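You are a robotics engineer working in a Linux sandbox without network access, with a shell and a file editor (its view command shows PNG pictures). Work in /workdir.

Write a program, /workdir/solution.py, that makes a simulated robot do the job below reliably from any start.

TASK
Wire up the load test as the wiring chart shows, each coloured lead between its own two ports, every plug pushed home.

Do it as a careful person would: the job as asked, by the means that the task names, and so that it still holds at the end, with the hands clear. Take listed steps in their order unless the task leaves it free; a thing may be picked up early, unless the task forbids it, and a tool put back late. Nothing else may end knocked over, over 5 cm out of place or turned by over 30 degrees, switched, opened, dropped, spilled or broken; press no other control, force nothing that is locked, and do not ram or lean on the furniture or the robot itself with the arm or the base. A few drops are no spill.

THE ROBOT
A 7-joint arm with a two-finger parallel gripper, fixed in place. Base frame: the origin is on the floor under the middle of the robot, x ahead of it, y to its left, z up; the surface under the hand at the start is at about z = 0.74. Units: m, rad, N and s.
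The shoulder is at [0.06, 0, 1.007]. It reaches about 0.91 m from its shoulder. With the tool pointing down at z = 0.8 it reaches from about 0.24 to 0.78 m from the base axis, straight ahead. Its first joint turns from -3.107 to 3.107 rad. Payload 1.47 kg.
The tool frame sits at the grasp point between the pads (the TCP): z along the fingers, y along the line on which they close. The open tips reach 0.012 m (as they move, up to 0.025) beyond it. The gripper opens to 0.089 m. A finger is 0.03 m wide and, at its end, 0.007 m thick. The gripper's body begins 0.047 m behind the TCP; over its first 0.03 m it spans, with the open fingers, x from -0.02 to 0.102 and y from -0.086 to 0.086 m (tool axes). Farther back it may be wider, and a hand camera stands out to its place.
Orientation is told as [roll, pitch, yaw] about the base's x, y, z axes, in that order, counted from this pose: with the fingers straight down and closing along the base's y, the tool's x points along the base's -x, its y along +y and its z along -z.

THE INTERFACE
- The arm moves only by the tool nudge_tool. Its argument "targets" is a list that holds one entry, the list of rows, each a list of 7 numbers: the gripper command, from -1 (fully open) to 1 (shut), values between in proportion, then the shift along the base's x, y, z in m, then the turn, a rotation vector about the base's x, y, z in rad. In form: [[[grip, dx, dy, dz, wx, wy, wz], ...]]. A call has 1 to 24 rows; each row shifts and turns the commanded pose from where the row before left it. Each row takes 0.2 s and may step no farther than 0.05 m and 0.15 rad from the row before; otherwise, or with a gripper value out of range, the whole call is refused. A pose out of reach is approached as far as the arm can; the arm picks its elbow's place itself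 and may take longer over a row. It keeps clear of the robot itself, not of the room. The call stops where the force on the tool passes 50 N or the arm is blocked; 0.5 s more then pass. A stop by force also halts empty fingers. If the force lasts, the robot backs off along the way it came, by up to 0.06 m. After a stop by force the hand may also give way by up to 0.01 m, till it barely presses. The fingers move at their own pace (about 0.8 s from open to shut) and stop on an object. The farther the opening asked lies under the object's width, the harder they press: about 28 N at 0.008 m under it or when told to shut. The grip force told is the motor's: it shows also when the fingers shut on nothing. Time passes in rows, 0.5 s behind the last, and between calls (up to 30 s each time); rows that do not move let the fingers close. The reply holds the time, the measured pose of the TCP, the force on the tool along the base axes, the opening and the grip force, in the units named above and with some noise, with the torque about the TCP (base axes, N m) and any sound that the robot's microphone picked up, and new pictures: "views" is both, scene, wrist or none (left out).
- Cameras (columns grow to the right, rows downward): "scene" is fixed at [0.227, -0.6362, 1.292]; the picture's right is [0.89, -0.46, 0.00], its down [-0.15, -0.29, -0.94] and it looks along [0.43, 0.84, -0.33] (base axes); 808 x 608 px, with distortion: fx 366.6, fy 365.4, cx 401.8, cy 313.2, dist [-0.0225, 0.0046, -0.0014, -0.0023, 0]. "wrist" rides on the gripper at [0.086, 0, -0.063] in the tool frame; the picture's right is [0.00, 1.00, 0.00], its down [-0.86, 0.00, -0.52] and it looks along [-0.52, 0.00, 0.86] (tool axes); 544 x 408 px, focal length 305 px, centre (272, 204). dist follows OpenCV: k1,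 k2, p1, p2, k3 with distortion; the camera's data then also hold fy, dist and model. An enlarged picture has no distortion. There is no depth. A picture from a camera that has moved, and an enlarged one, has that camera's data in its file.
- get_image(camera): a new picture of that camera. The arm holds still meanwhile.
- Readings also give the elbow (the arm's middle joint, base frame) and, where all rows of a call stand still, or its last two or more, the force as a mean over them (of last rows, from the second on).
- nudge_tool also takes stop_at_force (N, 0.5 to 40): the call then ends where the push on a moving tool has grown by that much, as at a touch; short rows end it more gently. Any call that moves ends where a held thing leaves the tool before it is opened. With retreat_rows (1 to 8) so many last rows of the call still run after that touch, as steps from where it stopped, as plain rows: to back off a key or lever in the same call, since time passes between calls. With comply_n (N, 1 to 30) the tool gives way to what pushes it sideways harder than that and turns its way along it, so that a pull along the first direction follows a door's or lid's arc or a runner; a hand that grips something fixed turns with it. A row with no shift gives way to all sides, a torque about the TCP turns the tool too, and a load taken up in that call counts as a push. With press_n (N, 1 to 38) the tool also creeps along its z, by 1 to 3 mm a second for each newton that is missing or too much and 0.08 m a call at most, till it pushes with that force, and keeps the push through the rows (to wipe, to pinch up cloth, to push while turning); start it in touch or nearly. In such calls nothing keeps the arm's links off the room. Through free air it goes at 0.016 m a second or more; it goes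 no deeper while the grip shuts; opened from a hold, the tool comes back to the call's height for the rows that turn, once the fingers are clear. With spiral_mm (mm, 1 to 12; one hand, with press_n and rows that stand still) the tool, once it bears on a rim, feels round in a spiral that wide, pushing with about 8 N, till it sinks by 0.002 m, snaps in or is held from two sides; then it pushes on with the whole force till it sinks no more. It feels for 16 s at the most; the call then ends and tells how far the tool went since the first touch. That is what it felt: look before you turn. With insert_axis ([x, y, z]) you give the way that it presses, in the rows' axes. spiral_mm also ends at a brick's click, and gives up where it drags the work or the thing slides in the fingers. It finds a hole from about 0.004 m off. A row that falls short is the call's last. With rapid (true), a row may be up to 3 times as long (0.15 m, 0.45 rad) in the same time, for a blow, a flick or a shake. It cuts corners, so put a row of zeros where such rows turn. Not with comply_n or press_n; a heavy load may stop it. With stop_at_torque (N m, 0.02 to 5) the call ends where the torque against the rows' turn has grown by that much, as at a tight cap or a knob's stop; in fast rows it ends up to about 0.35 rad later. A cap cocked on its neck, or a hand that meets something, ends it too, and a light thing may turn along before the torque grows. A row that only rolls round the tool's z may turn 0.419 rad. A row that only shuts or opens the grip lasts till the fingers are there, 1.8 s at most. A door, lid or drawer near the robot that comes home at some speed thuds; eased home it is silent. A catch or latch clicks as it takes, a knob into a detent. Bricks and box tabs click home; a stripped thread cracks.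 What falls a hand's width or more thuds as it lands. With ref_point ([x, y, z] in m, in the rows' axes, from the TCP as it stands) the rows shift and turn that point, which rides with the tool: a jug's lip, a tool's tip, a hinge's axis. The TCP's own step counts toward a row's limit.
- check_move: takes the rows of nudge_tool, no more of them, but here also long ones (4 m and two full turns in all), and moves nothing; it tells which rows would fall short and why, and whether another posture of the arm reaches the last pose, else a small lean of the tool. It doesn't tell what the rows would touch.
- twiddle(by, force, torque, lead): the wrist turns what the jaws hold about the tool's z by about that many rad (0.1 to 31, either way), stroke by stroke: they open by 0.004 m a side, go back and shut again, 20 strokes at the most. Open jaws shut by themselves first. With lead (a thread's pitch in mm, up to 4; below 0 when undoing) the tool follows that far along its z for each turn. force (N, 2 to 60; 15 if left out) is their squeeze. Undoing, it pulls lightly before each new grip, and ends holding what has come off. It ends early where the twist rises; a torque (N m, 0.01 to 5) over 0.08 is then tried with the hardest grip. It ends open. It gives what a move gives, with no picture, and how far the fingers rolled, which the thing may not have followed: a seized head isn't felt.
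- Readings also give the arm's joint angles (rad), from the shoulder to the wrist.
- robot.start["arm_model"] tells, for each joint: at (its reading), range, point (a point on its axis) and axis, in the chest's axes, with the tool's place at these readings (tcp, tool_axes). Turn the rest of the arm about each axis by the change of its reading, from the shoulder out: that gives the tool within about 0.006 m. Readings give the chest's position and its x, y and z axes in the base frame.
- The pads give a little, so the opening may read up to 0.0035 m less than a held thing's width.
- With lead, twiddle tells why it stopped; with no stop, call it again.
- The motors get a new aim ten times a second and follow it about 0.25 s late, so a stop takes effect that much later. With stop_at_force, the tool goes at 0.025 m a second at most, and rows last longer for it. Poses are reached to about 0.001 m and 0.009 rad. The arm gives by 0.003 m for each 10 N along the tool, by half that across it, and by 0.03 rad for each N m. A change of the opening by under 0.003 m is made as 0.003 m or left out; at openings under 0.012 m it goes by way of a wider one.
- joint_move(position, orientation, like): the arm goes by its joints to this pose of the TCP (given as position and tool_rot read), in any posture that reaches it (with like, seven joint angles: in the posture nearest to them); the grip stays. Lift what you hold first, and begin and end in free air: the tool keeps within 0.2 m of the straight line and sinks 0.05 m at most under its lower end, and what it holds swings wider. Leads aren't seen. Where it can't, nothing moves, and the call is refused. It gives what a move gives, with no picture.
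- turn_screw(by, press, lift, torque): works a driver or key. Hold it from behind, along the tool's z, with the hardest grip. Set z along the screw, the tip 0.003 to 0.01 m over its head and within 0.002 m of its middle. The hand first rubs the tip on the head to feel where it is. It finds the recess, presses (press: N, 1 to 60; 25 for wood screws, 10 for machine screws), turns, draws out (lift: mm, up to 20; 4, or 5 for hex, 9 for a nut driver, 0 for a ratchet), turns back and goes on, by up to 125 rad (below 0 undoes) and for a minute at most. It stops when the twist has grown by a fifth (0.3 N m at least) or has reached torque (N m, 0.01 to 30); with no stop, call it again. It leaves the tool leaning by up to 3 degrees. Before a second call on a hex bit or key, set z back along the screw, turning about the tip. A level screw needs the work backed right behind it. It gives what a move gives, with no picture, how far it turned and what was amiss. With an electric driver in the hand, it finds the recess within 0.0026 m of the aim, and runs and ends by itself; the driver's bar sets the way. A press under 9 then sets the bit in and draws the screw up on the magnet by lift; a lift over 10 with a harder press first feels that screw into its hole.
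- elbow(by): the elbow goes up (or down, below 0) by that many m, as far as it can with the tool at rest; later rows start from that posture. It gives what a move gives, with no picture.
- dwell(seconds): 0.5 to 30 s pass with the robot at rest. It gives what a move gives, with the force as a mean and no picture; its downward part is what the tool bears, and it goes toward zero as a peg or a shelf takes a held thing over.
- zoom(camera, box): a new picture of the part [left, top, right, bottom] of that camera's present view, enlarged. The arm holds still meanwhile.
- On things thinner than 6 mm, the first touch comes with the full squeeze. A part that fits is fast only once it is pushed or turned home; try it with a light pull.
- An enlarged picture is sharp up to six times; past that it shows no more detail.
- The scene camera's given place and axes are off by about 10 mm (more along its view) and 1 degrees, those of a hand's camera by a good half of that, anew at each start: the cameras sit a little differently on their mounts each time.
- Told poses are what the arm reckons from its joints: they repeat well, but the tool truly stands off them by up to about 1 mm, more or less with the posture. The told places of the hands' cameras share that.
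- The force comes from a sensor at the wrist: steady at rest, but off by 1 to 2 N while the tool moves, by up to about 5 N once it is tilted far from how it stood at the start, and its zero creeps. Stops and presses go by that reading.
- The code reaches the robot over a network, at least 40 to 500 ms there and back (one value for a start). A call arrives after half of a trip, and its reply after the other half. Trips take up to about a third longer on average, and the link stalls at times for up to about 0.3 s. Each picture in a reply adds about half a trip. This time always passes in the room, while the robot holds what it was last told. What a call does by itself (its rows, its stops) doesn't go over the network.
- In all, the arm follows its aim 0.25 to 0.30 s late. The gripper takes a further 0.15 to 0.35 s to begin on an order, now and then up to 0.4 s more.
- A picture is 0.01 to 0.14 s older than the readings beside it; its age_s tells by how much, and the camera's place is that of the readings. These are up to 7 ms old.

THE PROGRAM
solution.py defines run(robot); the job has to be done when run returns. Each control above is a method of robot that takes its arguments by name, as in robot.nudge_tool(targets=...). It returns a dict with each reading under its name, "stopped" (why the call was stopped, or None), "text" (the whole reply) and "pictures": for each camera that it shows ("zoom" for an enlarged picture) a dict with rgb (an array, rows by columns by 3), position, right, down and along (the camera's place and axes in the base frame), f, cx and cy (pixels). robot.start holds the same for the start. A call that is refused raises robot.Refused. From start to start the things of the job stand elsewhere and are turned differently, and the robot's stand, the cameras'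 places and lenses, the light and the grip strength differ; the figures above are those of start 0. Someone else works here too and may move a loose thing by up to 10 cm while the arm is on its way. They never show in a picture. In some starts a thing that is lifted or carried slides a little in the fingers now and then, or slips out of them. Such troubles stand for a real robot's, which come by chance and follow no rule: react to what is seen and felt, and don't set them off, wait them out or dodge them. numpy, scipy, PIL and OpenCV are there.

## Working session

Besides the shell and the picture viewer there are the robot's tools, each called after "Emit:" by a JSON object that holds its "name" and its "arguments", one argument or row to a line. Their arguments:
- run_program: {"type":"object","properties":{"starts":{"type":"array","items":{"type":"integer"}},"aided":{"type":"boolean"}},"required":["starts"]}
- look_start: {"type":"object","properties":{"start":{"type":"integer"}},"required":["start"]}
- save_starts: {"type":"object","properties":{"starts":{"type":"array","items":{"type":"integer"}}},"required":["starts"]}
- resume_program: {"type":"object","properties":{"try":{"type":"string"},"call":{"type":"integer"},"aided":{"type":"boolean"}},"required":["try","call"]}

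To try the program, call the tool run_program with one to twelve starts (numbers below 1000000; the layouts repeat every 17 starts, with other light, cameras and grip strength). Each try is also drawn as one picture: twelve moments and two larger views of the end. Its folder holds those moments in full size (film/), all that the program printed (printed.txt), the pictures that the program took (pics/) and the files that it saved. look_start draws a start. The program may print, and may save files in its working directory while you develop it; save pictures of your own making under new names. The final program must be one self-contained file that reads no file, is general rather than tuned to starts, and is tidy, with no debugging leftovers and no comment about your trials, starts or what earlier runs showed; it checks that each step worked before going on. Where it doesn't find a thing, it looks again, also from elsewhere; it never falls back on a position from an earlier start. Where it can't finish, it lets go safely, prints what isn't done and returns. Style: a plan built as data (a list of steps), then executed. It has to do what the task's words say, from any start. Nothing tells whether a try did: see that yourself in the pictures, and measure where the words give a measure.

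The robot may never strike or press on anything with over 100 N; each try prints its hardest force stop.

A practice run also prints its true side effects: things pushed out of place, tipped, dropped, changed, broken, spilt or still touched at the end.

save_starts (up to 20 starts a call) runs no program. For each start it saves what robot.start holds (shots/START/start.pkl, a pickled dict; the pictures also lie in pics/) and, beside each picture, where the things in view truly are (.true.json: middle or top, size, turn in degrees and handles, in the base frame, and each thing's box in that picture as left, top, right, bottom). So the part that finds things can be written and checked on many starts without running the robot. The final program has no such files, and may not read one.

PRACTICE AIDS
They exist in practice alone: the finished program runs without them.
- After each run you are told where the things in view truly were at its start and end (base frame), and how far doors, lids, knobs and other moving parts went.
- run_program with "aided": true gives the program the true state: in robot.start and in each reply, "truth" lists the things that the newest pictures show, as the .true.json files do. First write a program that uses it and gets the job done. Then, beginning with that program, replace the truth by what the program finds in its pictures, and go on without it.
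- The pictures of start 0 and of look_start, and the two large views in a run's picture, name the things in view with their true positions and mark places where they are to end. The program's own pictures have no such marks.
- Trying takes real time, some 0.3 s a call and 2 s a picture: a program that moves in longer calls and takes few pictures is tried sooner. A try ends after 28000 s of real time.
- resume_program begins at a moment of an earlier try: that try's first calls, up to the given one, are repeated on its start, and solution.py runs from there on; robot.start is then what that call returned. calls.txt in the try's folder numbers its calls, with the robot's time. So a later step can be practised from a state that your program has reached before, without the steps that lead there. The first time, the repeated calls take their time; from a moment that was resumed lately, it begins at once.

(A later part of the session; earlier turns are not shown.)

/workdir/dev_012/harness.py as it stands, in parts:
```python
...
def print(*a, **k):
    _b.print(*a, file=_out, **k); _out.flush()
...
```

Emit:
{"name": "run_program", "arguments": {
  "starts": [119,120,121,122,124,126,127,162,163,165,167,168]
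}}

```text
start 119: the program ran to its end; ended at 1593 s after 890 calls; force stops 0; side effects: none; picture: runs/048_start119/film.png
truly, at the start (base frame, m): red lead middle [0.355, 0.283, 0.742]; red plug middle [0.398, 0.419, 0.746], turned -31.0 degrees; red plug middle [0.456, 0.383, 0.746], turned -31.0 degrees; yellow lead middle [0.223, 0.435, 0.742]; yellow plug middle [0.313, 0.545, 0.746], turned -53.0 degrees; yellow plug middle [0.354, 0.491, 0.746], turned -53.0 degrees; black lead middle [0.501, 0.144, 0.742]; black plug middle [0.59, 0.255, 0.746], turned -52.0 degrees; black plug middle [0.631, 0.201, 0.746], turned -52.0 degrees; green lead middle [0.404, 0.202, 0.742]; green plug middle [0.488, 0.317, 0.746], turned -50.0 degrees; green plug middle [0.532, 0.264, 0.746], turned -50.0 degrees; orange lead middle [0.688, -0.087, 0.742]; orange plug middle [0.739, 0.047, 0.746], turned -35.0 degrees; orange plug middle [0.795, 0.008, 0.746], turned -35.0 degrees; blue lead middle [0.584, 0.017, 0.742]
truly, at the end (base frame, m): red lead middle [0.334, 0.416, 0.762]; red plug middle [0.443, 0.465, 0.786], turned -45.0 degrees; red plug middle [0.34, 0.567, 0.786], turned -45.0 degrees; yellow lead middle [0.39, 0.366, 0.772]; yellow plug middle [0.567, 0.34, 0.786], turned -45.0 degrees; yellow plug middle [0.376, 0.532, 0.786], turned -45.0 degrees; black lead middle [0.447, 0.275, 0.767]; black plug middle [0.475, 0.433, 0.786], turned -45.0 degrees; black plug middle [0.597, 0.311, 0.786], turned -45.0 degrees; green lead middle [0.467, 0.257, 0.76]; green plug middle [0.507, 0.401, 0.786], turned -45.0 degrees; green plug middle [0.627, 0.281, 0.786], turned -45.0 degrees; orange lead middle [0.639, 0.087, 0.761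]; orange plug middle [0.657, 0.252, 0.786], turned -45.0 degrees; orange plug middle [0.776, 0.133, 0.786], turned -45.0 degrees; blue lead middle [0.65, 0.074, 0.762]

start 120: the program ran to its end; ended at 1520 s after 859 calls; force stops 0; side effects: none; picture: runs/048_start120/film.png
truly, at the start (base frame, m): red lead middle [0.093, 0.484, 0.742]; red plug middle [0.201, 0.577, 0.746], turned -63.0 degrees; red plug middle [0.231, 0.517, 0.746], turned -63.0 degrees; yellow lead middle [0.013, 0.552, 0.742]; yellow plug middle [0.117, 0.649, 0.746], turned -61.0 degrees; yellow plug middle [0.15, 0.59, 0.746], turned -61.0 degrees; black lead middle [0.332, 0.289, 0.742]; black plug middle [0.452, 0.365, 0.746], turned -71.0 degrees; black plug middle [0.474, 0.301, 0.746], turned -71.0 degrees; green lead middle [0.261, 0.406, 0.742]; green plug middle [0.379, 0.485, 0.746], turned -70.0 degrees; green plug middle [0.403, 0.421, 0.746], turned -70.0 degrees; orange lead middle [0.512, 0.005, 0.743]; orange plug middle [0.538, 0.144, 0.746], turned -27.0 degrees; orange plug middle [0.601, 0.118, 0.746], turned -24.0 degrees; blue lead middle [0.5, 0.122, 0.742]
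truly, at the end (base frame, m): red lead middle [0.172, 0.553, 0.759]; red plug middle [0.199, 0.709, 0.786], turned -45.0 degrees; red plug middle [0.302, 0.606, 0.786], turned -45.0 degrees; yellow lead middle [0.248, 0.492, 0.765]; yellow plug middle [0.235, 0.674, 0.786], turned -45.0 degrees; yellow plug middle [0.426, 0.482, 0.786], turned -45.0 degrees; black lead middle [0.301, 0.421, 0.762]; black plug middle [0.334, 0.574, 0.786], turned -45.0 degrees; black plug middle [0.456, 0.452, 0.786], turned -45.0 degrees; green lead middle [0.328, 0.396, 0.76]; green plug middle [0.366, 0.543, 0.786], turned -45.0 degrees; green plug middle [0.486, 0.423, 0.786], turned -45.0 degrees; orange lead middle [0.48, 0.242, 0.763]; orange plug middle [0.516, 0.393, 0.786], turned -45.0 degrees; orange plug middle [0.634, 0.274, 0.786], turned -45.0 degrees; blue lead middle [0.512, 0.211, 0.761]

start 121: the program ran to its end; ended at 1369 s after 818 calls; force stops 0; side effects: none; picture: runs/048_start121/film.png
truly, at the start (base frame, m): red lead middle [0.205, 0.496, 0.742]; red plug middle [0.29, 0.61, 0.746], turned -51.0 degrees; red plug middle [0.333, 0.557, 0.746], turned -51.0 degrees; yellow lead middle [0.012, 0.579, 0.742]; yellow plug middle [0.13, 0.658, 0.746], turned -70.0 degrees; yellow plug middle [0.154, 0.594, 0.746], turned -70.0 degrees; black lead middle [0.314, 0.351, 0.743]; black plug middle [0.444, 0.411, 0.746], turned -77.0 degrees; black plug middle [0.455, 0.343, 0.746], turned -81.0 degrees; green lead middle [0.245, 0.386, 0.743]; green plug middle [0.345, 0.493, 0.746], turned -58.0 degrees; green plug middle [0.373, 0.437, 0.747], turned -49.0 degrees; orange lead middle [0.46, 0.076, 0.741]; orange plug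 middle [0.509, 0.209, 0.746], turned -37.0 degrees; orange plug middle [0.566, 0.171, 0.746], turned -34.0 degrees; blue lead middle [0.492, 0.191, 0.742]
truly, at the end (base frame, m): red lead middle [0.223, 0.595, 0.76]; red plug middle [0.336, 0.641, 0.786], turned -45.0 degrees; red plug middle [0.235, 0.744, 0.786], turned -45.0 degrees; yellow lead middle [0.283, 0.543, 0.772]; yellow plug middle [0.462, 0.517, 0.786], turned -45.0 degrees; yellow plug middle [0.269, 0.708, 0.786], turned -45.0 degrees; black lead middle [0.351, 0.468, 0.764]; black plug middle [0.491, 0.488, 0.786], turned -45.0 degrees; black plug middle [0.369, 0.61, 0.786], turned -45.0 degrees; green lead middle [0.361, 0.434, 0.76]; green plug middle [0.401, 0.578, 0.786], turned -45.0 degrees; green plug middle [0.521, 0.458, 0.786], turned -45.0 degrees; orange lead middle [0.515, 0.278, 0.763]; orange plug middle [0.551, 0.428, 0.786], turned -45.0 degrees; orange plug middle [0.67, 0.31, 0.786], turned -45.0 degrees; blue lead middle [0.546, 0.247, 0.761]

start 122: the program ran to its end; ended at 1308 s after 825 calls; force stops 0; side effects: none; picture: runs/048_start122/film.png
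truly, at the start (base frame, m): red lead middle [0.211, 0.442, 0.742]; red plug middle [0.274, 0.562, 0.746], turned -35.0 degrees; red plug middle [0.335, 0.525, 0.746], turned -46.0 degrees; yellow lead middle [0.137, 0.499, 0.742]; yellow plug middle [0.163, 0.639, 0.746], turned -21.0 degrees; yellow plug middle [0.224, 0.611, 0.746], turned -25.0 degrees; black lead middle [0.28, 0.282, 0.743]; black plug middle [0.38, 0.382, 0.746], turned -57.0 degrees; black plug middle [0.417, 0.324, 0.746], turned -60.0 degrees; green lead middle [0.263, 0.362, 0.743]; green plug middle [0.337, 0.485, 0.746], turned -44.0 degrees; green plug middle [0.384, 0.436, 0.746], turned -45.0 degrees; orange lead middle [0.596, -0.02, 0.742]; orange plug middle [0.604, 0.122, 0.746], turned -17.0 degrees; orange plug middle [0.669, 0.102, 0.746], turned -17.0 degrees; blue lead middle [0.401, 0.118, 0.742]
truly, at the end (base frame, m): red lead middle [0.168, 0.554, 0.761]; red plug middle [0.199, 0.709, 0.786], turned -45.0 degrees; red plug middle [0.302, 0.606, 0.786], turned -45.0 degrees; yellow lead middle [0.244, 0.496, 0.764]; yellow plug middle [0.235, 0.673, 0.786], turned -45.0 degrees; yellow plug middle [0.426, 0.482, 0.786], turned -45.0 degrees; black lead middle [0.309, 0.415, 0.76]; black plug middle [0.333, 0.574, 0.786], turned -45.0 degrees; black plug middle [0.456, 0.452, 0.786], turned -45.0 degrees; green lead middle [0.324, 0.4, 0.761]; green plug middle [0.365, 0.542, 0.786], turned -45.0 degrees; green plug middle [0.486, 0.423, 0.786], turned -45.0 degrees; orange lead middle [0.499, 0.247, 0.769]; orange plug middle [0.515, 0.392, 0.786], turned 138.0 degrees; orange plug middle [0.635, 0.274, 0.786], turned -45.0 degrees; blue lead middle [0.503,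 0.228, 0.764]

start 124: the program ran to its end; ended at 1479 s after 854 calls; force stops 0; side effects: none; picture: runs/048_start124/film.png
truly, at the start (base frame, m): red lead middle [0.382, 0.285, 0.743]; red plug middle [0.534, 0.332, 0.746], turned -81.0 degrees; red plug middle [0.504, 0.263, 0.746], turned -86.0 degrees; yellow lead middle [0.307, 0.412, 0.742]; yellow plug middle [0.45, 0.409, 0.746], turned -105.0 degrees; yellow plug middle [0.432, 0.343, 0.746], turned -105.0 degrees; black lead middle [0.405, 0.011, 0.744]; black plug middle [0.542, 0.015, 0.747], turned 98.0 degrees; black plug middle [0.525, -0.048, 0.746], turned 62.0 degrees; green lead middle [0.367, 0.197, 0.742]; green plug middle [0.51, 0.188, 0.746], turned -105.0 degrees; green plug middle [0.489, 0.124, 0.746], turned -108.0 degrees; orange lead middle [0.369, -0.319, 0.742]; orange plug middle [0.509, -0.292, 0.746], turned -93.0 degrees; orange plug middle [0.505, -0.36, 0.746], turned -93.0 degrees; blue lead middle [0.411, -0.106, 0.742]
truly, at the end (base frame, m): red lead middle [0.463, 0.32, 0.759]; yellow lead middle [0.474, 0.22, 0.764]; yellow plug middle [0.592, 0.089, 0.786], turned -90.0 degrees; black lead middle [0.512, 0.087, 0.777]; black plug middle [0.592, 0.047, 0.786], turned 90.0 degrees; green lead middle [0.464, 0.093, 0.756]; green plug middle [0.593, 0.175, 0.786], turned -90.0 degrees; green plug middle [0.592, 0.005, 0.786], turned -90.0 degrees; orange lead middle [0.475, -0.116, 0.772]; orange plug middle [0.592, -0.037, 0.786], turned 91.0 degrees; orange plug middle [0.592, -0.205, 0.786], turned -90.0 degrees; blue lead middle [0.465, -0.176, 0.757]; blue plug middle [0.592, -0.079, 0.786], turned -90.0 degrees; blue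 plug middle [0.591, -0.255, 0.786], turned -90.0 degrees

start 126: the program ran to its end; ended at 1598 s after 892 calls; force stops 0; side effects: none; picture: runs/048_start126/film.png
truly, at the start (base frame, m): red lead middle [0.051, 0.566, 0.743]; red plug middle [0.146, 0.672, 0.746], turned -57.0 degrees; red plug middle [0.184, 0.615, 0.746], turned -57.0 degrees; yellow lead middle [-0.082, 0.56, 0.742]; yellow plug middle [0.029, 0.647, 0.746], turned -65.0 degrees; yellow plug middle [0.061, 0.58, 0.746], turned -69.0 degrees; black lead middle [0.32, 0.305, 0.742]; black plug middle [0.357, 0.443, 0.746], turned -29.0 degrees; black plug middle [0.417, 0.409, 0.746], turned -29.0 degrees; green lead middle [0.166, 0.458, 0.742]; green plug middle [0.274, 0.551, 0.746], turned -63.0 degrees; green plug middle [0.305, 0.491, 0.746], turned -63.0 degrees; orange lead middle [0.39, 0.107, 0.742]; orange plug middle [0.485, 0.206, 0.747], turned -52.0 degrees; orange plug middle [0.528, 0.153, 0.746], turned -53.0 degrees; blue lead middle [0.417, 0.167, 0.744]
truly, at the end (base frame, m): red lead middle [0.087, 0.633, 0.762]; red plug middle [0.129, 0.78, 0.786], turned -45.0 degrees; red plug middle [0.231, 0.677, 0.786], turned -45.0 degrees; yellow lead middle [0.175, 0.566, 0.763]; yellow plug middle [0.163, 0.743, 0.786], turned -45.0 degrees; yellow plug middle [0.356, 0.553, 0.786], turned -45.0 degrees; black lead middle [0.231, 0.492, 0.762]; black plug middle [0.263, 0.645, 0.786], turned -45.0 degrees; black plug middle [0.386, 0.523, 0.786], turned -45.0 degrees; green lead middle [0.255, 0.47, 0.76]; green plug middle [0.295, 0.613, 0.786], turned -45.0 degrees; green plug middle [0.415, 0.493, 0.786], turned -45.0 degrees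; orange lead middle [0.421, 0.325, 0.766]; orange plug middle [0.445, 0.464, 0.786], turned -45.0 degrees; orange plug middle [0.564, 0.345, 0.786], turned -45.0 degrees; blue lead middle [0.429, 0.307, 0.758]

start 127: the program ran to its end; ended at 1788 s after 993 calls; force stops 0; side effects: none; picture: runs/048_start127/film.png
truly, at the start (base frame, m): red lead middle [0.372, 0.341, 0.742]; red plug middle [0.507, 0.384, 0.746], turned -86.0 degrees; red plug middle [0.512, 0.316, 0.746], turned -86.0 degrees; yellow lead middle [0.374, 0.525, 0.742]; yellow plug middle [0.516, 0.532, 0.746], turned -101.0 degrees; yellow plug middle [0.503, 0.465, 0.746], turned -101.0 degrees; black lead middle [0.391, 0.065, 0.743]; black plug middle [0.528, 0.109, 0.746], turned -86.0 degrees; black plug middle [0.529, 0.041, 0.746], turned -88.0 degrees; green lead middle [0.347, 0.217, 0.742]; green plug middle [0.484, 0.256, 0.746], turned -88.0 degrees; green plug middle [0.486, 0.188, 0.746], turned -88.0 degrees; orange lead middle [0.328, -0.128, 0.742]; orange plug middle [0.47, -0.143, 0.746], turned -110.0 degrees; orange plug middle [0.447, -0.207, 0.746], turned -110.0 degrees; blue lead middle [0.308, 0.001, 0.743]
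truly, at the end (base frame, m): red lead middle [0.479, 0.413, 0.761]; red plug middle [0.592, 0.365, 0.786], turned -90.0 degrees; red plug middle [0.592, 0.51, 0.786], turned -90.0 degrees; yellow lead middle [0.482, 0.333, 0.772]; yellow plug middle [0.592, 0.189, 0.786], turned -90.0 degrees; yellow plug middle [0.592, 0.46, 0.786], turned -90.0 degrees; black lead middle [0.503, 0.194, 0.767]; black plug middle [0.592, 0.32, 0.786], turned -89.0 degrees; black plug middle [0.592, 0.147, 0.786], turned -90.0 degrees; green lead middle [0.473, 0.209, 0.76]; green plug middle [0.592, 0.275, 0.786], turned -90.0 degrees; green plug middle [0.592, 0.105, 0.786], turned -90.0 degrees; orange lead middle [0.461, -0.03, 0.761]; orange plug middle [0.592, 0.063, 0.786], turned -90.0 degrees; blue lead middle [0.508, 0.002, 0.767]; blue plug middle [0.592, 0.021, 0.786], turned -91.0 degrees

start 162: the program ran to its end; ended at 2701 s after 1479 calls; force stops 0; side effects: none; picture: runs/048_start162/film.png
truly, at the start (base frame, m): red lead middle [0.131, 0.354, 0.743]; red plug middle [0.159, 0.498, 0.746], turned -25.0 degrees; red plug middle [0.221, 0.458, 0.747], turned -22.0 degrees; yellow lead middle [0.05, 0.572, 0.742]; yellow plug middle [0.126, 0.693, 0.746], turned -46.0 degrees; yellow plug middle [0.173, 0.644, 0.746], turned -46.0 degrees; black lead middle [0.221, 0.377, 0.743]; black plug middle [0.337, 0.459, 0.746], turned -68.0 degrees; black plug middle [0.362, 0.396, 0.746], turned -68.0 degrees; green lead middle [0.13, 0.505, 0.743]; green plug middle [0.234, 0.599, 0.746], turned -62.0 degrees; green plug middle [0.265, 0.539, 0.746], turned -63.0 degrees; orange lead middle [0.427, 0.124, 0.743]; orange plug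 middle [0.531, 0.23, 0.746], turned -58.0 degrees; orange plug middle [0.557, 0.165, 0.746], turned -52.0 degrees; blue lead middle [0.403, 0.161, 0.744]
truly, at the end (base frame, m): red lead middle [0.094, 0.634, 0.761]; red plug middle [0.129, 0.779, 0.786], turned -45.0 degrees; red plug middle [0.232, 0.677, 0.786], turned -45.0 degrees; yellow lead middle [0.248, 0.559, 0.778]; yellow plug middle [0.164, 0.744, 0.786], turned -44.0 degrees; yellow plug middle [0.355, 0.552, 0.786], turned -45.0 degrees; black lead middle [0.298, 0.497, 0.769]; black plug middle [0.263, 0.645, 0.786], turned -45.0 degrees; black plug middle [0.386, 0.523, 0.786], turned -45.0 degrees; green lead middle [0.305, 0.47, 0.779]; green plug middle [0.295, 0.613, 0.786], turned -45.0 degrees; green plug middle [0.415, 0.493, 0.786], turned -44.0 degrees; orange lead middle [0.409, 0.313, 0.763]; orange plug middle [0.445, 0.463, 0.786], turned -45.0 degrees; orange plug middle [0.564, 0.345, 0.786], turned -45.0 degrees; blue lead middle [0.438, 0.286, 0.76]

start 163: the program ran to its end; ended at 3100 s after 1683 calls; force stops 0; side effects: none; picture: runs/048_start163/film.png
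truly, at the start (base frame, m): red lead middle [0.362, 0.158, 0.742]; red plug middle [0.464, 0.257, 0.746], turned -60.0 degrees; red plug middle [0.498, 0.198, 0.746], turned -60.0 degrees; yellow lead middle [0.394, 0.313, 0.742]; yellow plug middle [0.509, 0.355, 0.746], turned -61.0 degrees; yellow plug middle [0.542, 0.295, 0.746], turned -61.0 degrees; black lead middle [0.383, -0.044, 0.745]; black plug middle [0.519, 0.001, 0.746], turned -80.0 degrees; black plug middle [0.524, -0.07, 0.746], turned -88.0 degrees; green lead middle [0.389, 0.016, 0.742]; green plug middle [0.494, 0.112, 0.746], turned -61.0 degrees; green plug middle [0.527, 0.052, 0.746], turned -63.0 degrees; orange lead middle [0.342, -0.317, 0.742]; orange plug middle [0.467, -0.247, 0.746], turned -75.0 degrees; orange plug middle [0.485, -0.313, 0.746], turned -75.0 degrees; blue lead middle [0.347, -0.111, 0.743]
truly, at the end (base frame, m): red lead middle [0.459, 0.337, 0.761]; red plug middle [0.592, 0.41, 0.786], turned -90.0 degrees; red plug middle [0.592, 0.265, 0.786], turned -90.0 degrees; yellow lead middle [0.476, 0.239, 0.768]; yellow plug middle [0.592, 0.36, 0.786], turned -90.0 degrees; yellow plug middle [0.592, 0.089, 0.786], turned -90.0 degrees; black lead middle [0.511, 0.058, 0.777]; black plug middle [0.592, 0.22, 0.786], turned -89.0 degrees; black plug middle [0.591, 0.047, 0.786], turned -90.0 degrees; green lead middle [0.463, 0.076, 0.757]; green plug middle [0.592, 0.175, 0.786], turned -90.0 degrees; green plug middle [0.591, 0.005, 0.786], turned -90.0 degrees; orange lead middle [0.481, -0.127, 0.771]; orange plug middle [0.591, -0.037, 0.786], turned 91.0 degrees; blue lead middle [0.508, -0.119, 0.773]; blue plug middle [0.592, -0.255, 0.786],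 turned -90.0 degrees

start 165: the program ran to its end; ended at 2189 s after 1108 calls; force stops 1, the hardest at 62 N; side effects: none; picture: runs/048_start165/film.png
truly, at the start (base frame, m): red lead middle [0.058, 0.398, 0.741]; red plug middle [0.15, 0.508, 0.747], turned -55.0 degrees; red plug middle [0.19, 0.449, 0.746], turned -50.0 degrees; yellow lead middle [-0.02, 0.548, 0.742]; yellow plug middle [0.022, 0.684, 0.746], turned -31.0 degrees; yellow plug middle [0.08, 0.649, 0.746], turned -31.0 degrees; black lead middle [0.289, 0.356, 0.742]; black plug middle [0.352, 0.484, 0.746], turned -40.0 degrees; black plug middle [0.404, 0.44, 0.746], turned -40.0 degrees; green lead middle [0.138, 0.464, 0.742]; green plug middle [0.224, 0.578, 0.746], turned -52.0 degrees; green plug middle [0.267, 0.525, 0.746], turned -52.0 degrees; orange lead middle [0.501, 0.12, 0.742]; orange plug middle [0.524, 0.26, 0.746], turned -23.0 degrees; orange plug middle [0.587, 0.233, 0.746], turned -23.0 degrees; blue lead middle [0.303, 0.243, 0.742]
truly, at the end (base frame, m): red lead middle [0.11, 0.727, 0.778]; red plug middle [0.128, 0.78, 0.786], turned -46.0 degrees; red plug middle [0.23, 0.677, 0.786], turned -45.0 degrees; yellow lead middle [0.181, 0.588, 0.769]; yellow plug middle [0.164, 0.744, 0.786], turned -44.0 degrees; black lead middle [0.249, 0.497, 0.764]; black plug middle [0.385, 0.523, 0.786], turned -45.0 degrees; black plug middle [0.263, 0.645, 0.786], turned -45.0 degrees; green lead middle [0.247, 0.486, 0.759]; green plug middle [0.295, 0.614, 0.786], turned -45.0 degrees; green plug middle [0.415, 0.493, 0.786], turned -45.0 degrees; orange lead middle [0.441, 0.307, 0.766]; orange plug middle [0.564, 0.345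, 0.786], turned -45.0 degrees; orange plug middle [0.445, 0.463, 0.786], turned -45.0 degrees; blue lead middle [0.438, 0.287, 0.761]; blue plug middle [0.475, 0.434, 0.786], turned -45.0 degrees

start 167: the program ran to its end; ended at 1483 s after 819 calls; force stops 0; side effects: none; picture: runs/048_start167/film.png
truly, at the start (base frame, m): red lead middle [0.453, 0.071, 0.742]; red plug middle [0.582, 0.012, 0.746], turned -128.0 degrees; red plug middle [0.54, -0.041, 0.746], turned -128.0 degrees; yellow lead middle [0.37, 0.104, 0.743]; yellow plug middle [0.487, 0.184, 0.746], turned -69.0 degrees; yellow plug middle [0.513, 0.118, 0.747], turned -73.0 degrees; black lead middle [0.432, -0.268, 0.742]; black plug middle [0.574, -0.259, 0.746], turned -100.0 degrees; black plug middle [0.562, -0.326, 0.746], turned -100.0 degrees; green lead middle [0.379, -0.154, 0.742]; green plug middle [0.521, -0.145, 0.746], turned -100.0 degrees; green plug middle [0.509, -0.212, 0.746], turned -100.0 degrees; orange lead middle [0.393, -0.596, 0.742]; orange plug middle [0.513, -0.52, 0.746], turned -71.0 degrees; orange plug middle [0.534, -0.585, 0.746], turned -71.0 degrees; blue lead middle [0.467, -0.442, 0.742]
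truly, at the end (base frame, m): red lead middle [0.529, 0.089, 0.761]; red plug middle [0.642, 0.015, 0.786], turned -90.0 degrees; red plug middle [0.642, 0.16, 0.786], turned -90.0 degrees; yellow lead middle [0.53, -0.012, 0.768]; yellow plug middle [0.642, -0.161, 0.786], turned -90.0 degrees; yellow plug middle [0.642, 0.11, 0.786], turned -90.0 degrees; black lead middle [0.51, -0.114, 0.762]; black plug middle [0.641, -0.03, 0.786], turned -90.0 degrees; black plug middle [0.641, -0.203, 0.786], turned -90.0 degrees; green lead middle [0.511, -0.151, 0.76]; green plug middle [0.642, -0.075, 0.786], turned -90.0 degrees; green plug middle [0.642, -0.245, 0.786], turned -90.0 degrees; orange lead middle [0.526, -0.369, 0.77]; orange plug middle [0.641, -0.287, 0.786], turned 90.0 degrees; orange plug middle [0.642, -0.455, 0.786], turned -90.0 degrees; blue lead middle [0.513, -0.403, 0.762]

start 168: the program ran to its end; ended at 3584 s after 1864 calls; force stops 0; side effects: none; picture: runs/048_start168/film.png
truly, at the start (base frame, m): red lead middle [0.185, 0.326, 0.742]; red plug middle [0.229, 0.461, 0.746], turned -32.0 degrees; red plug middle [0.287, 0.425, 0.746], turned -32.0 degrees; yellow lead middle [0.12, 0.394, 0.742]; yellow plug middle [0.124, 0.537, 0.746], turned -15.0 degrees; yellow plug middle [0.19, 0.518, 0.746], turned -15.0 degrees; black lead middle [0.385, 0.181, 0.742]; black plug middle [0.445, 0.309, 0.746], turned -39.0 degrees; black plug middle [0.498, 0.267, 0.746], turned -39.0 degrees; green lead middle [0.292, 0.369, 0.742]; green plug middle [0.345, 0.507, 0.746], turned -63.0 degrees; green plug middle [0.377, 0.447, 0.746], turned -63.0 degrees; orange lead middle [0.581, -0.032, 0.742];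 orange plug middle [0.633, 0.1, 0.746], turned -35.0 degrees; orange plug middle [0.688, 0.061, 0.746], turned -35.0 degrees; blue lead middle [0.455, 0.117, 0.742]
truly, at the end (base frame, m): red lead middle [0.212, 0.53, 0.761]; red plug middle [0.337, 0.571, 0.786], turned -45.0 degrees; red plug middle [0.235, 0.673, 0.786], turned -45.0 degrees; yellow lead middle [0.301, 0.449, 0.765]; yellow plug middle [0.27, 0.638, 0.786], turned -45.0 degrees; yellow plug middle [0.462, 0.447, 0.786], turned -45.0 degrees; black lead middle [0.369, 0.435, 0.78]; black plug middle [0.368, 0.538, 0.786], turned 134.0 degrees; black plug middle [0.491, 0.417, 0.786], turned -45.0 degrees; green lead middle [0.367, 0.381, 0.775]; green plug middle [0.401, 0.507, 0.786], turned -45.0 degrees; green plug middle [0.521, 0.387, 0.786], turned -45.0 degrees; orange lead middle [0.533, 0.212, 0.769]; orange plug middle [0.55, 0.357, 0.786], turned 137.0 degrees; orange plug middle [0.67, 0.239, 0.786], turned -45.0 degrees; blue lead middle [0.538, 0.194, 0.764]
```

```bash
cd /workdir && cmp solution.py v/final_048.py && echo same; for r in runs/048_*; do echo "$r: $(cat $r/printed.txt)"; done; cat dev/t50.py; python dev/t50.py v/c1.png 048_start119 048_start120 048_start121 048_start122 048_start124 048_start126; python dev/t50.py v/c2.png 048_start127 048_start162 048_start163 048_start165 048_start167 048_start168; python -c "
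import cv2; print(cv2.imread('/workdir/v/c1.png').shape)"
```

```text
same
runs/048_start119: 
runs/048_start120: 
runs/048_start121: 
runs/048_start122: 
runs/048_start124: 
runs/048_start126: 
runs/048_start127: 
runs/048_start162: 
runs/048_start163: 
runs/048_start165: 
runs/048_start167: 
runs/048_start168: 
import glob, os, sys, cv2, numpy as np
runs = sys.argv[2:]
rows = []
for r in runs:
    files = sorted(glob.glob(f"runs/{r}/pics/*_zoom.png"), key=lambda f: int(os.path.basename(f).split("_")[0]))[-12:]
    tiles = []
    for f in files:
        im = cv2.imread(f)
        h, w = im.shape[:2]
        s = int(min(h, w) * 0.40)
        t = cv2.resize(im[h//2 - s:h//2 + s, w//2 - s:w//2 + s], (250, 250), interpolation=cv2.INTER_AREA)
        t = (255 * (t / 255.) ** 0.75).astype(np.uint8)
        cv2.putText(t, r[9:] + ":" + os.path.basename(f).split("_")[0], (3, 14), 0, 0.5, (0, 255, 255), 1)
        tiles.append(t)
    rows += [np.hstack(tiles[:6]), np.hstack(tiles[6:])]
cv2.imwrite(sys.argv[1], np.vstack(rows))
(3000, 1500, 3)
```

View /workdir/v/c1.png

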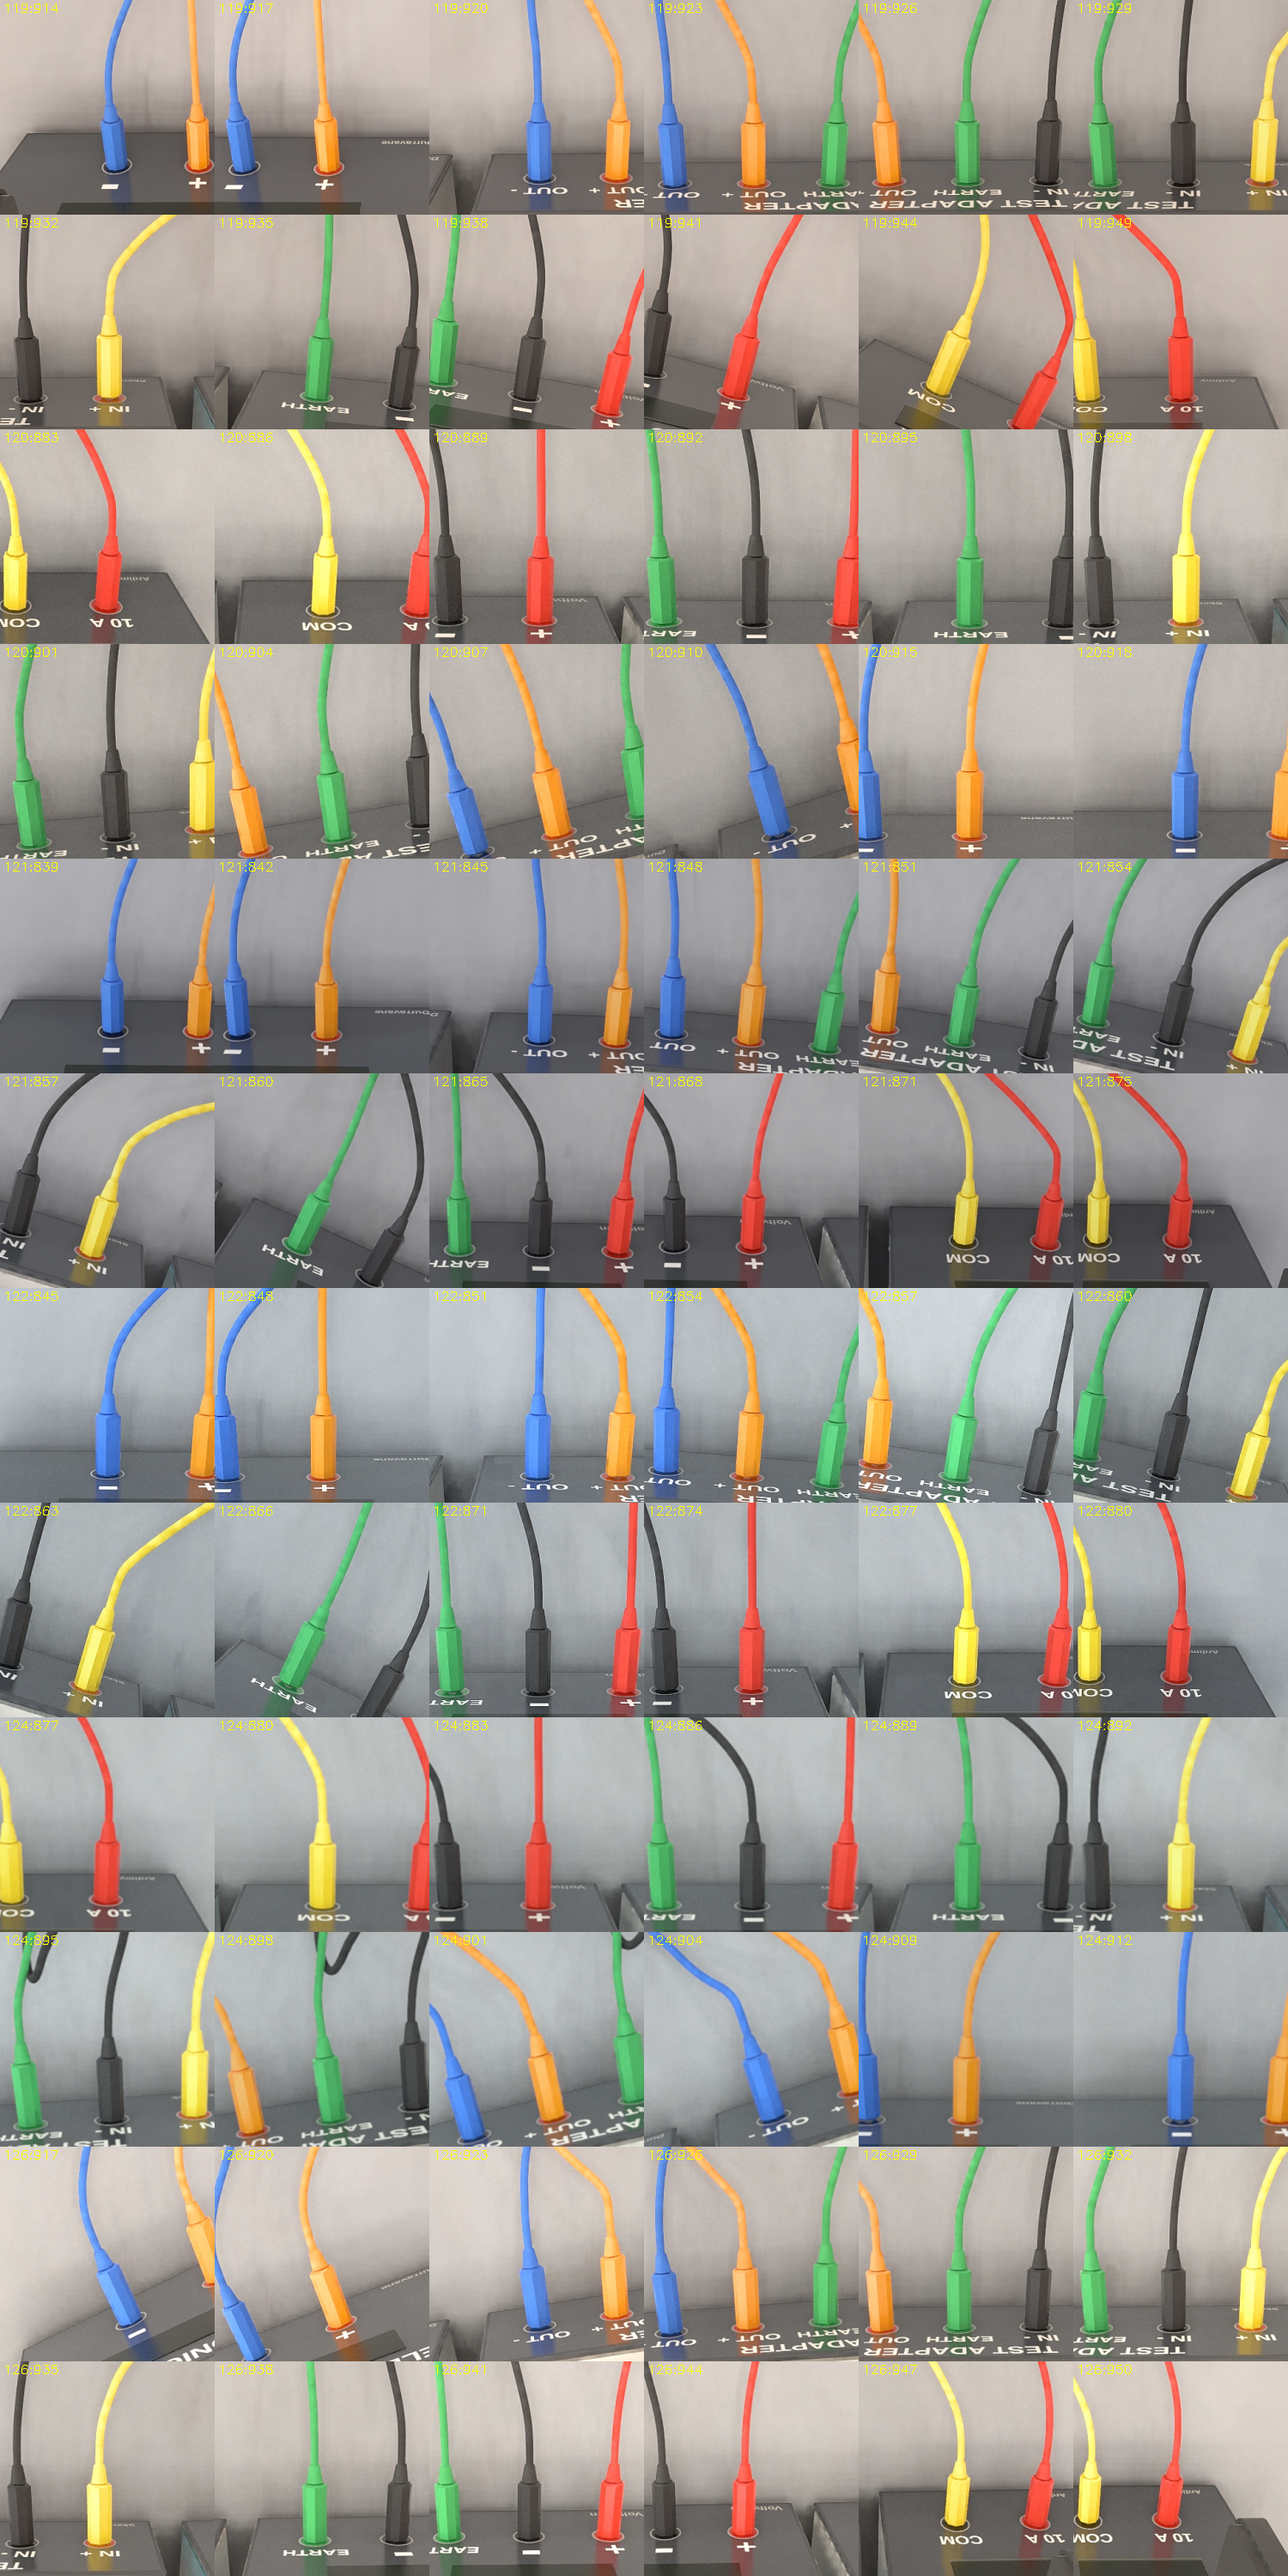

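View /workdir/v/c2.png

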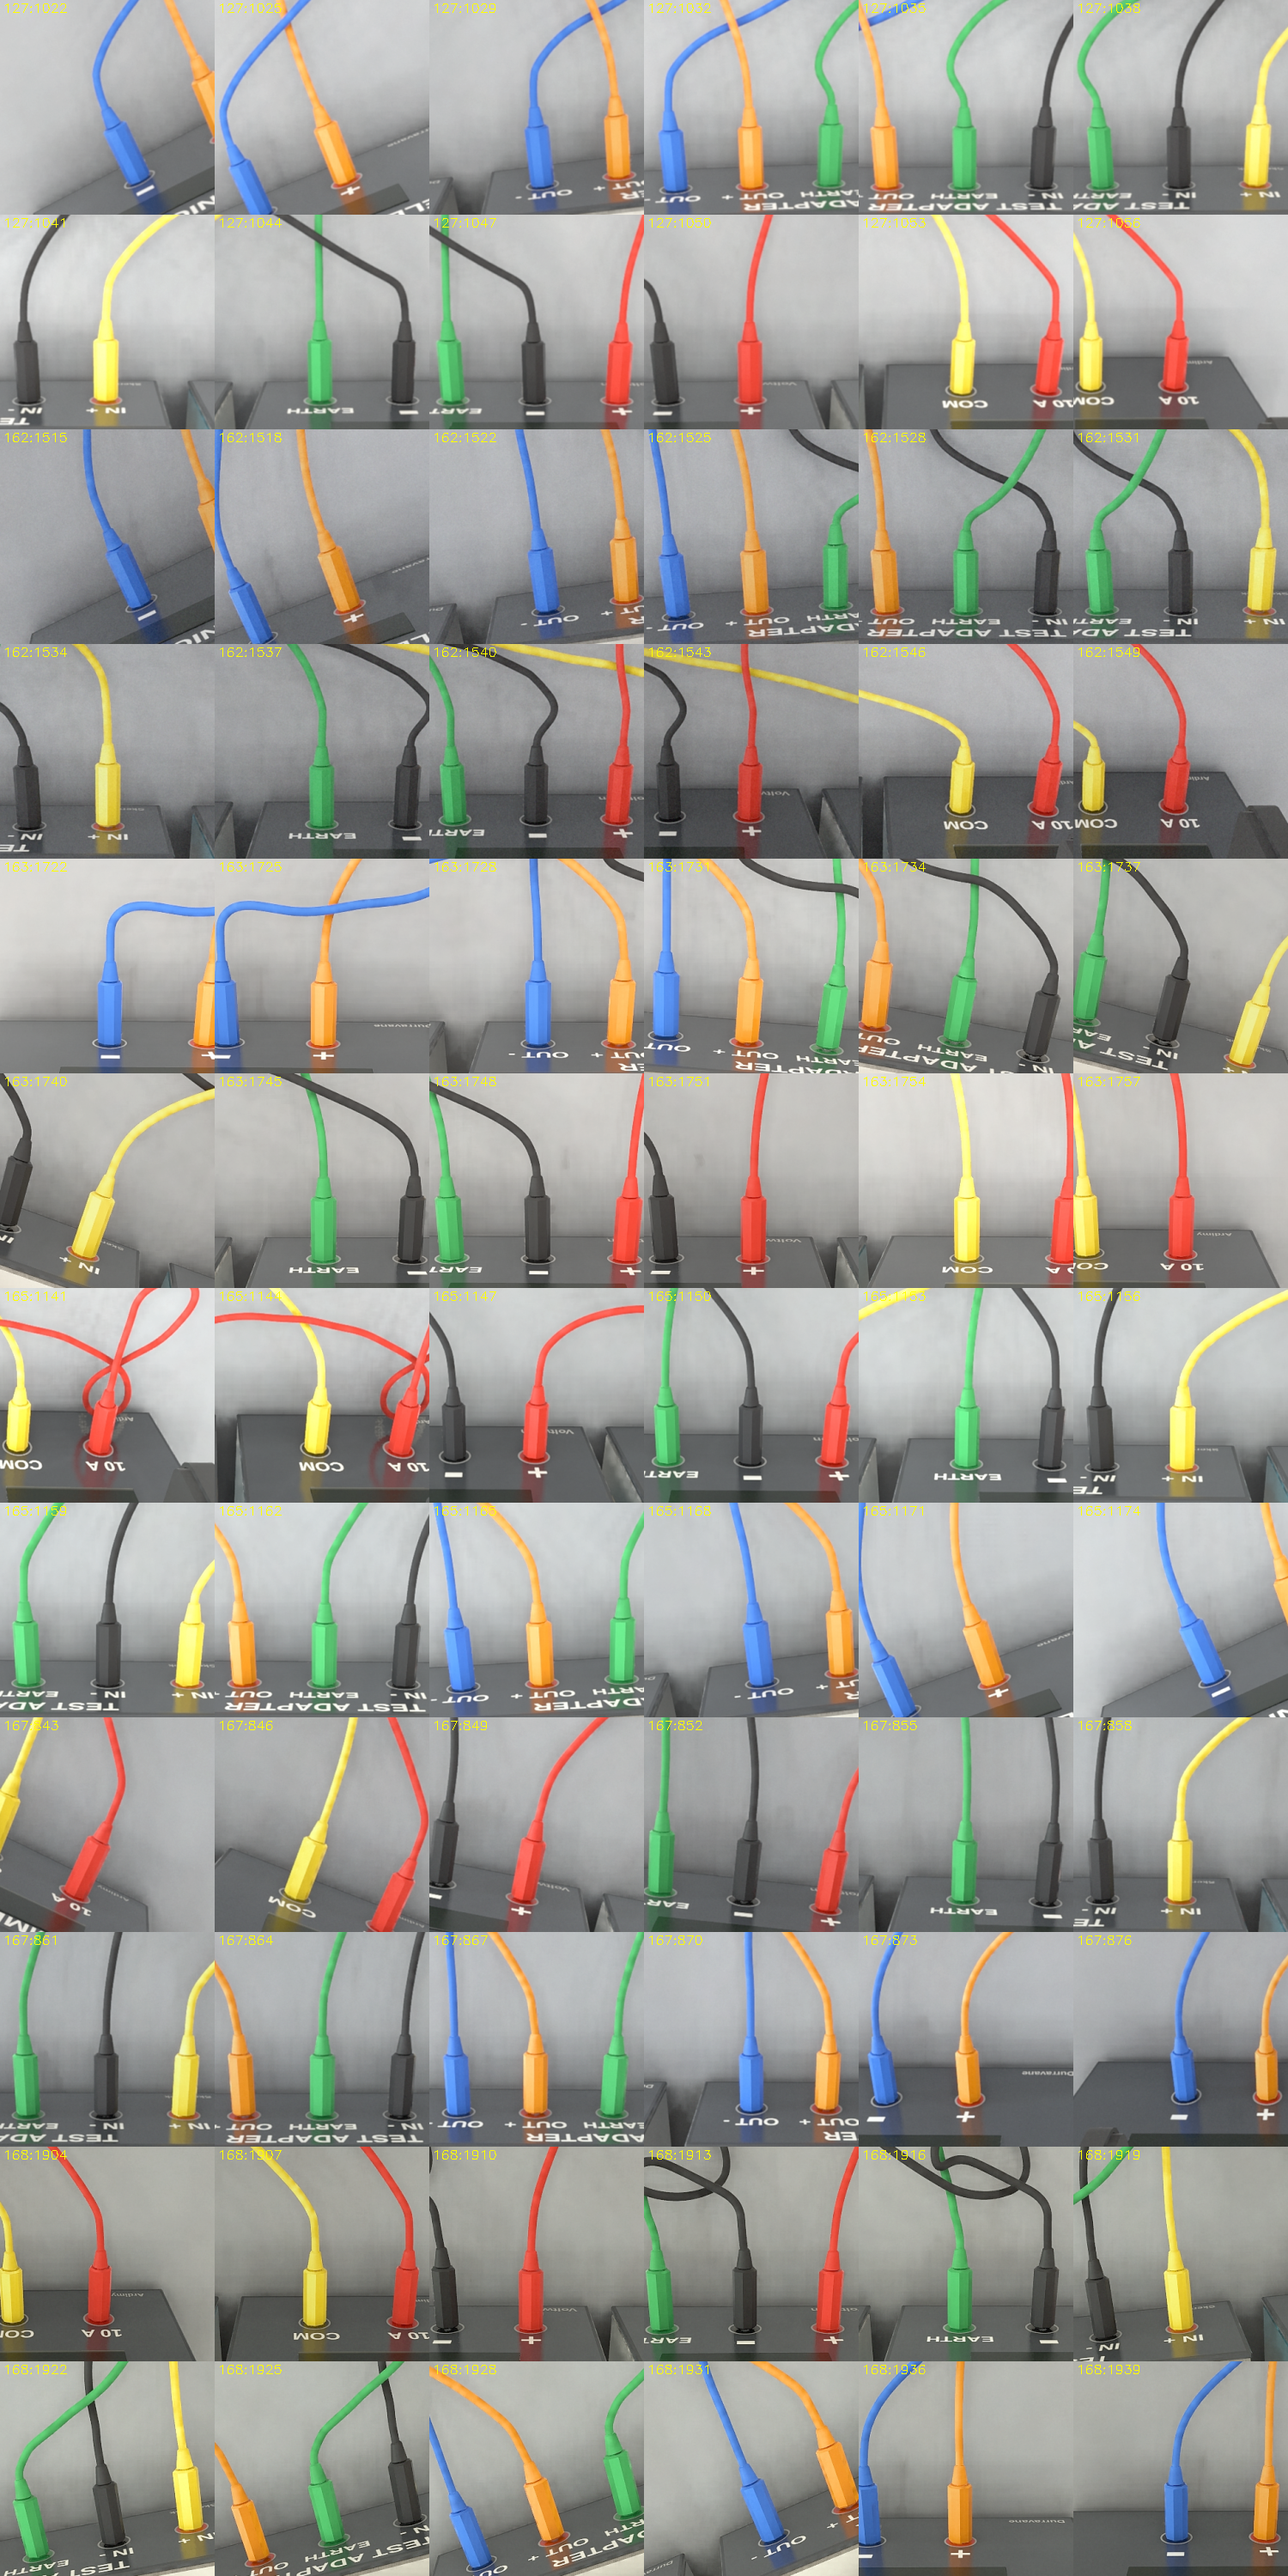

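```bash
cd /workdir && cmp solution.py v/final_048.py && echo identical && python3 -m py_compile solution.py && echo compiles && wc -l solution.py && grep -nE "open\(|pickle|imread|imwrite|np\.load|truth|\.save\(" solution.py; grep -n "print(" solution.py
```

```text
identical
compiles
1474 solution.py
1469:        print(f"Stopped: {trouble}")
1471:        print("Not done: no lead is plugged in.")
1474:            print(f"Not done, or not confirmed: {step}.")
```

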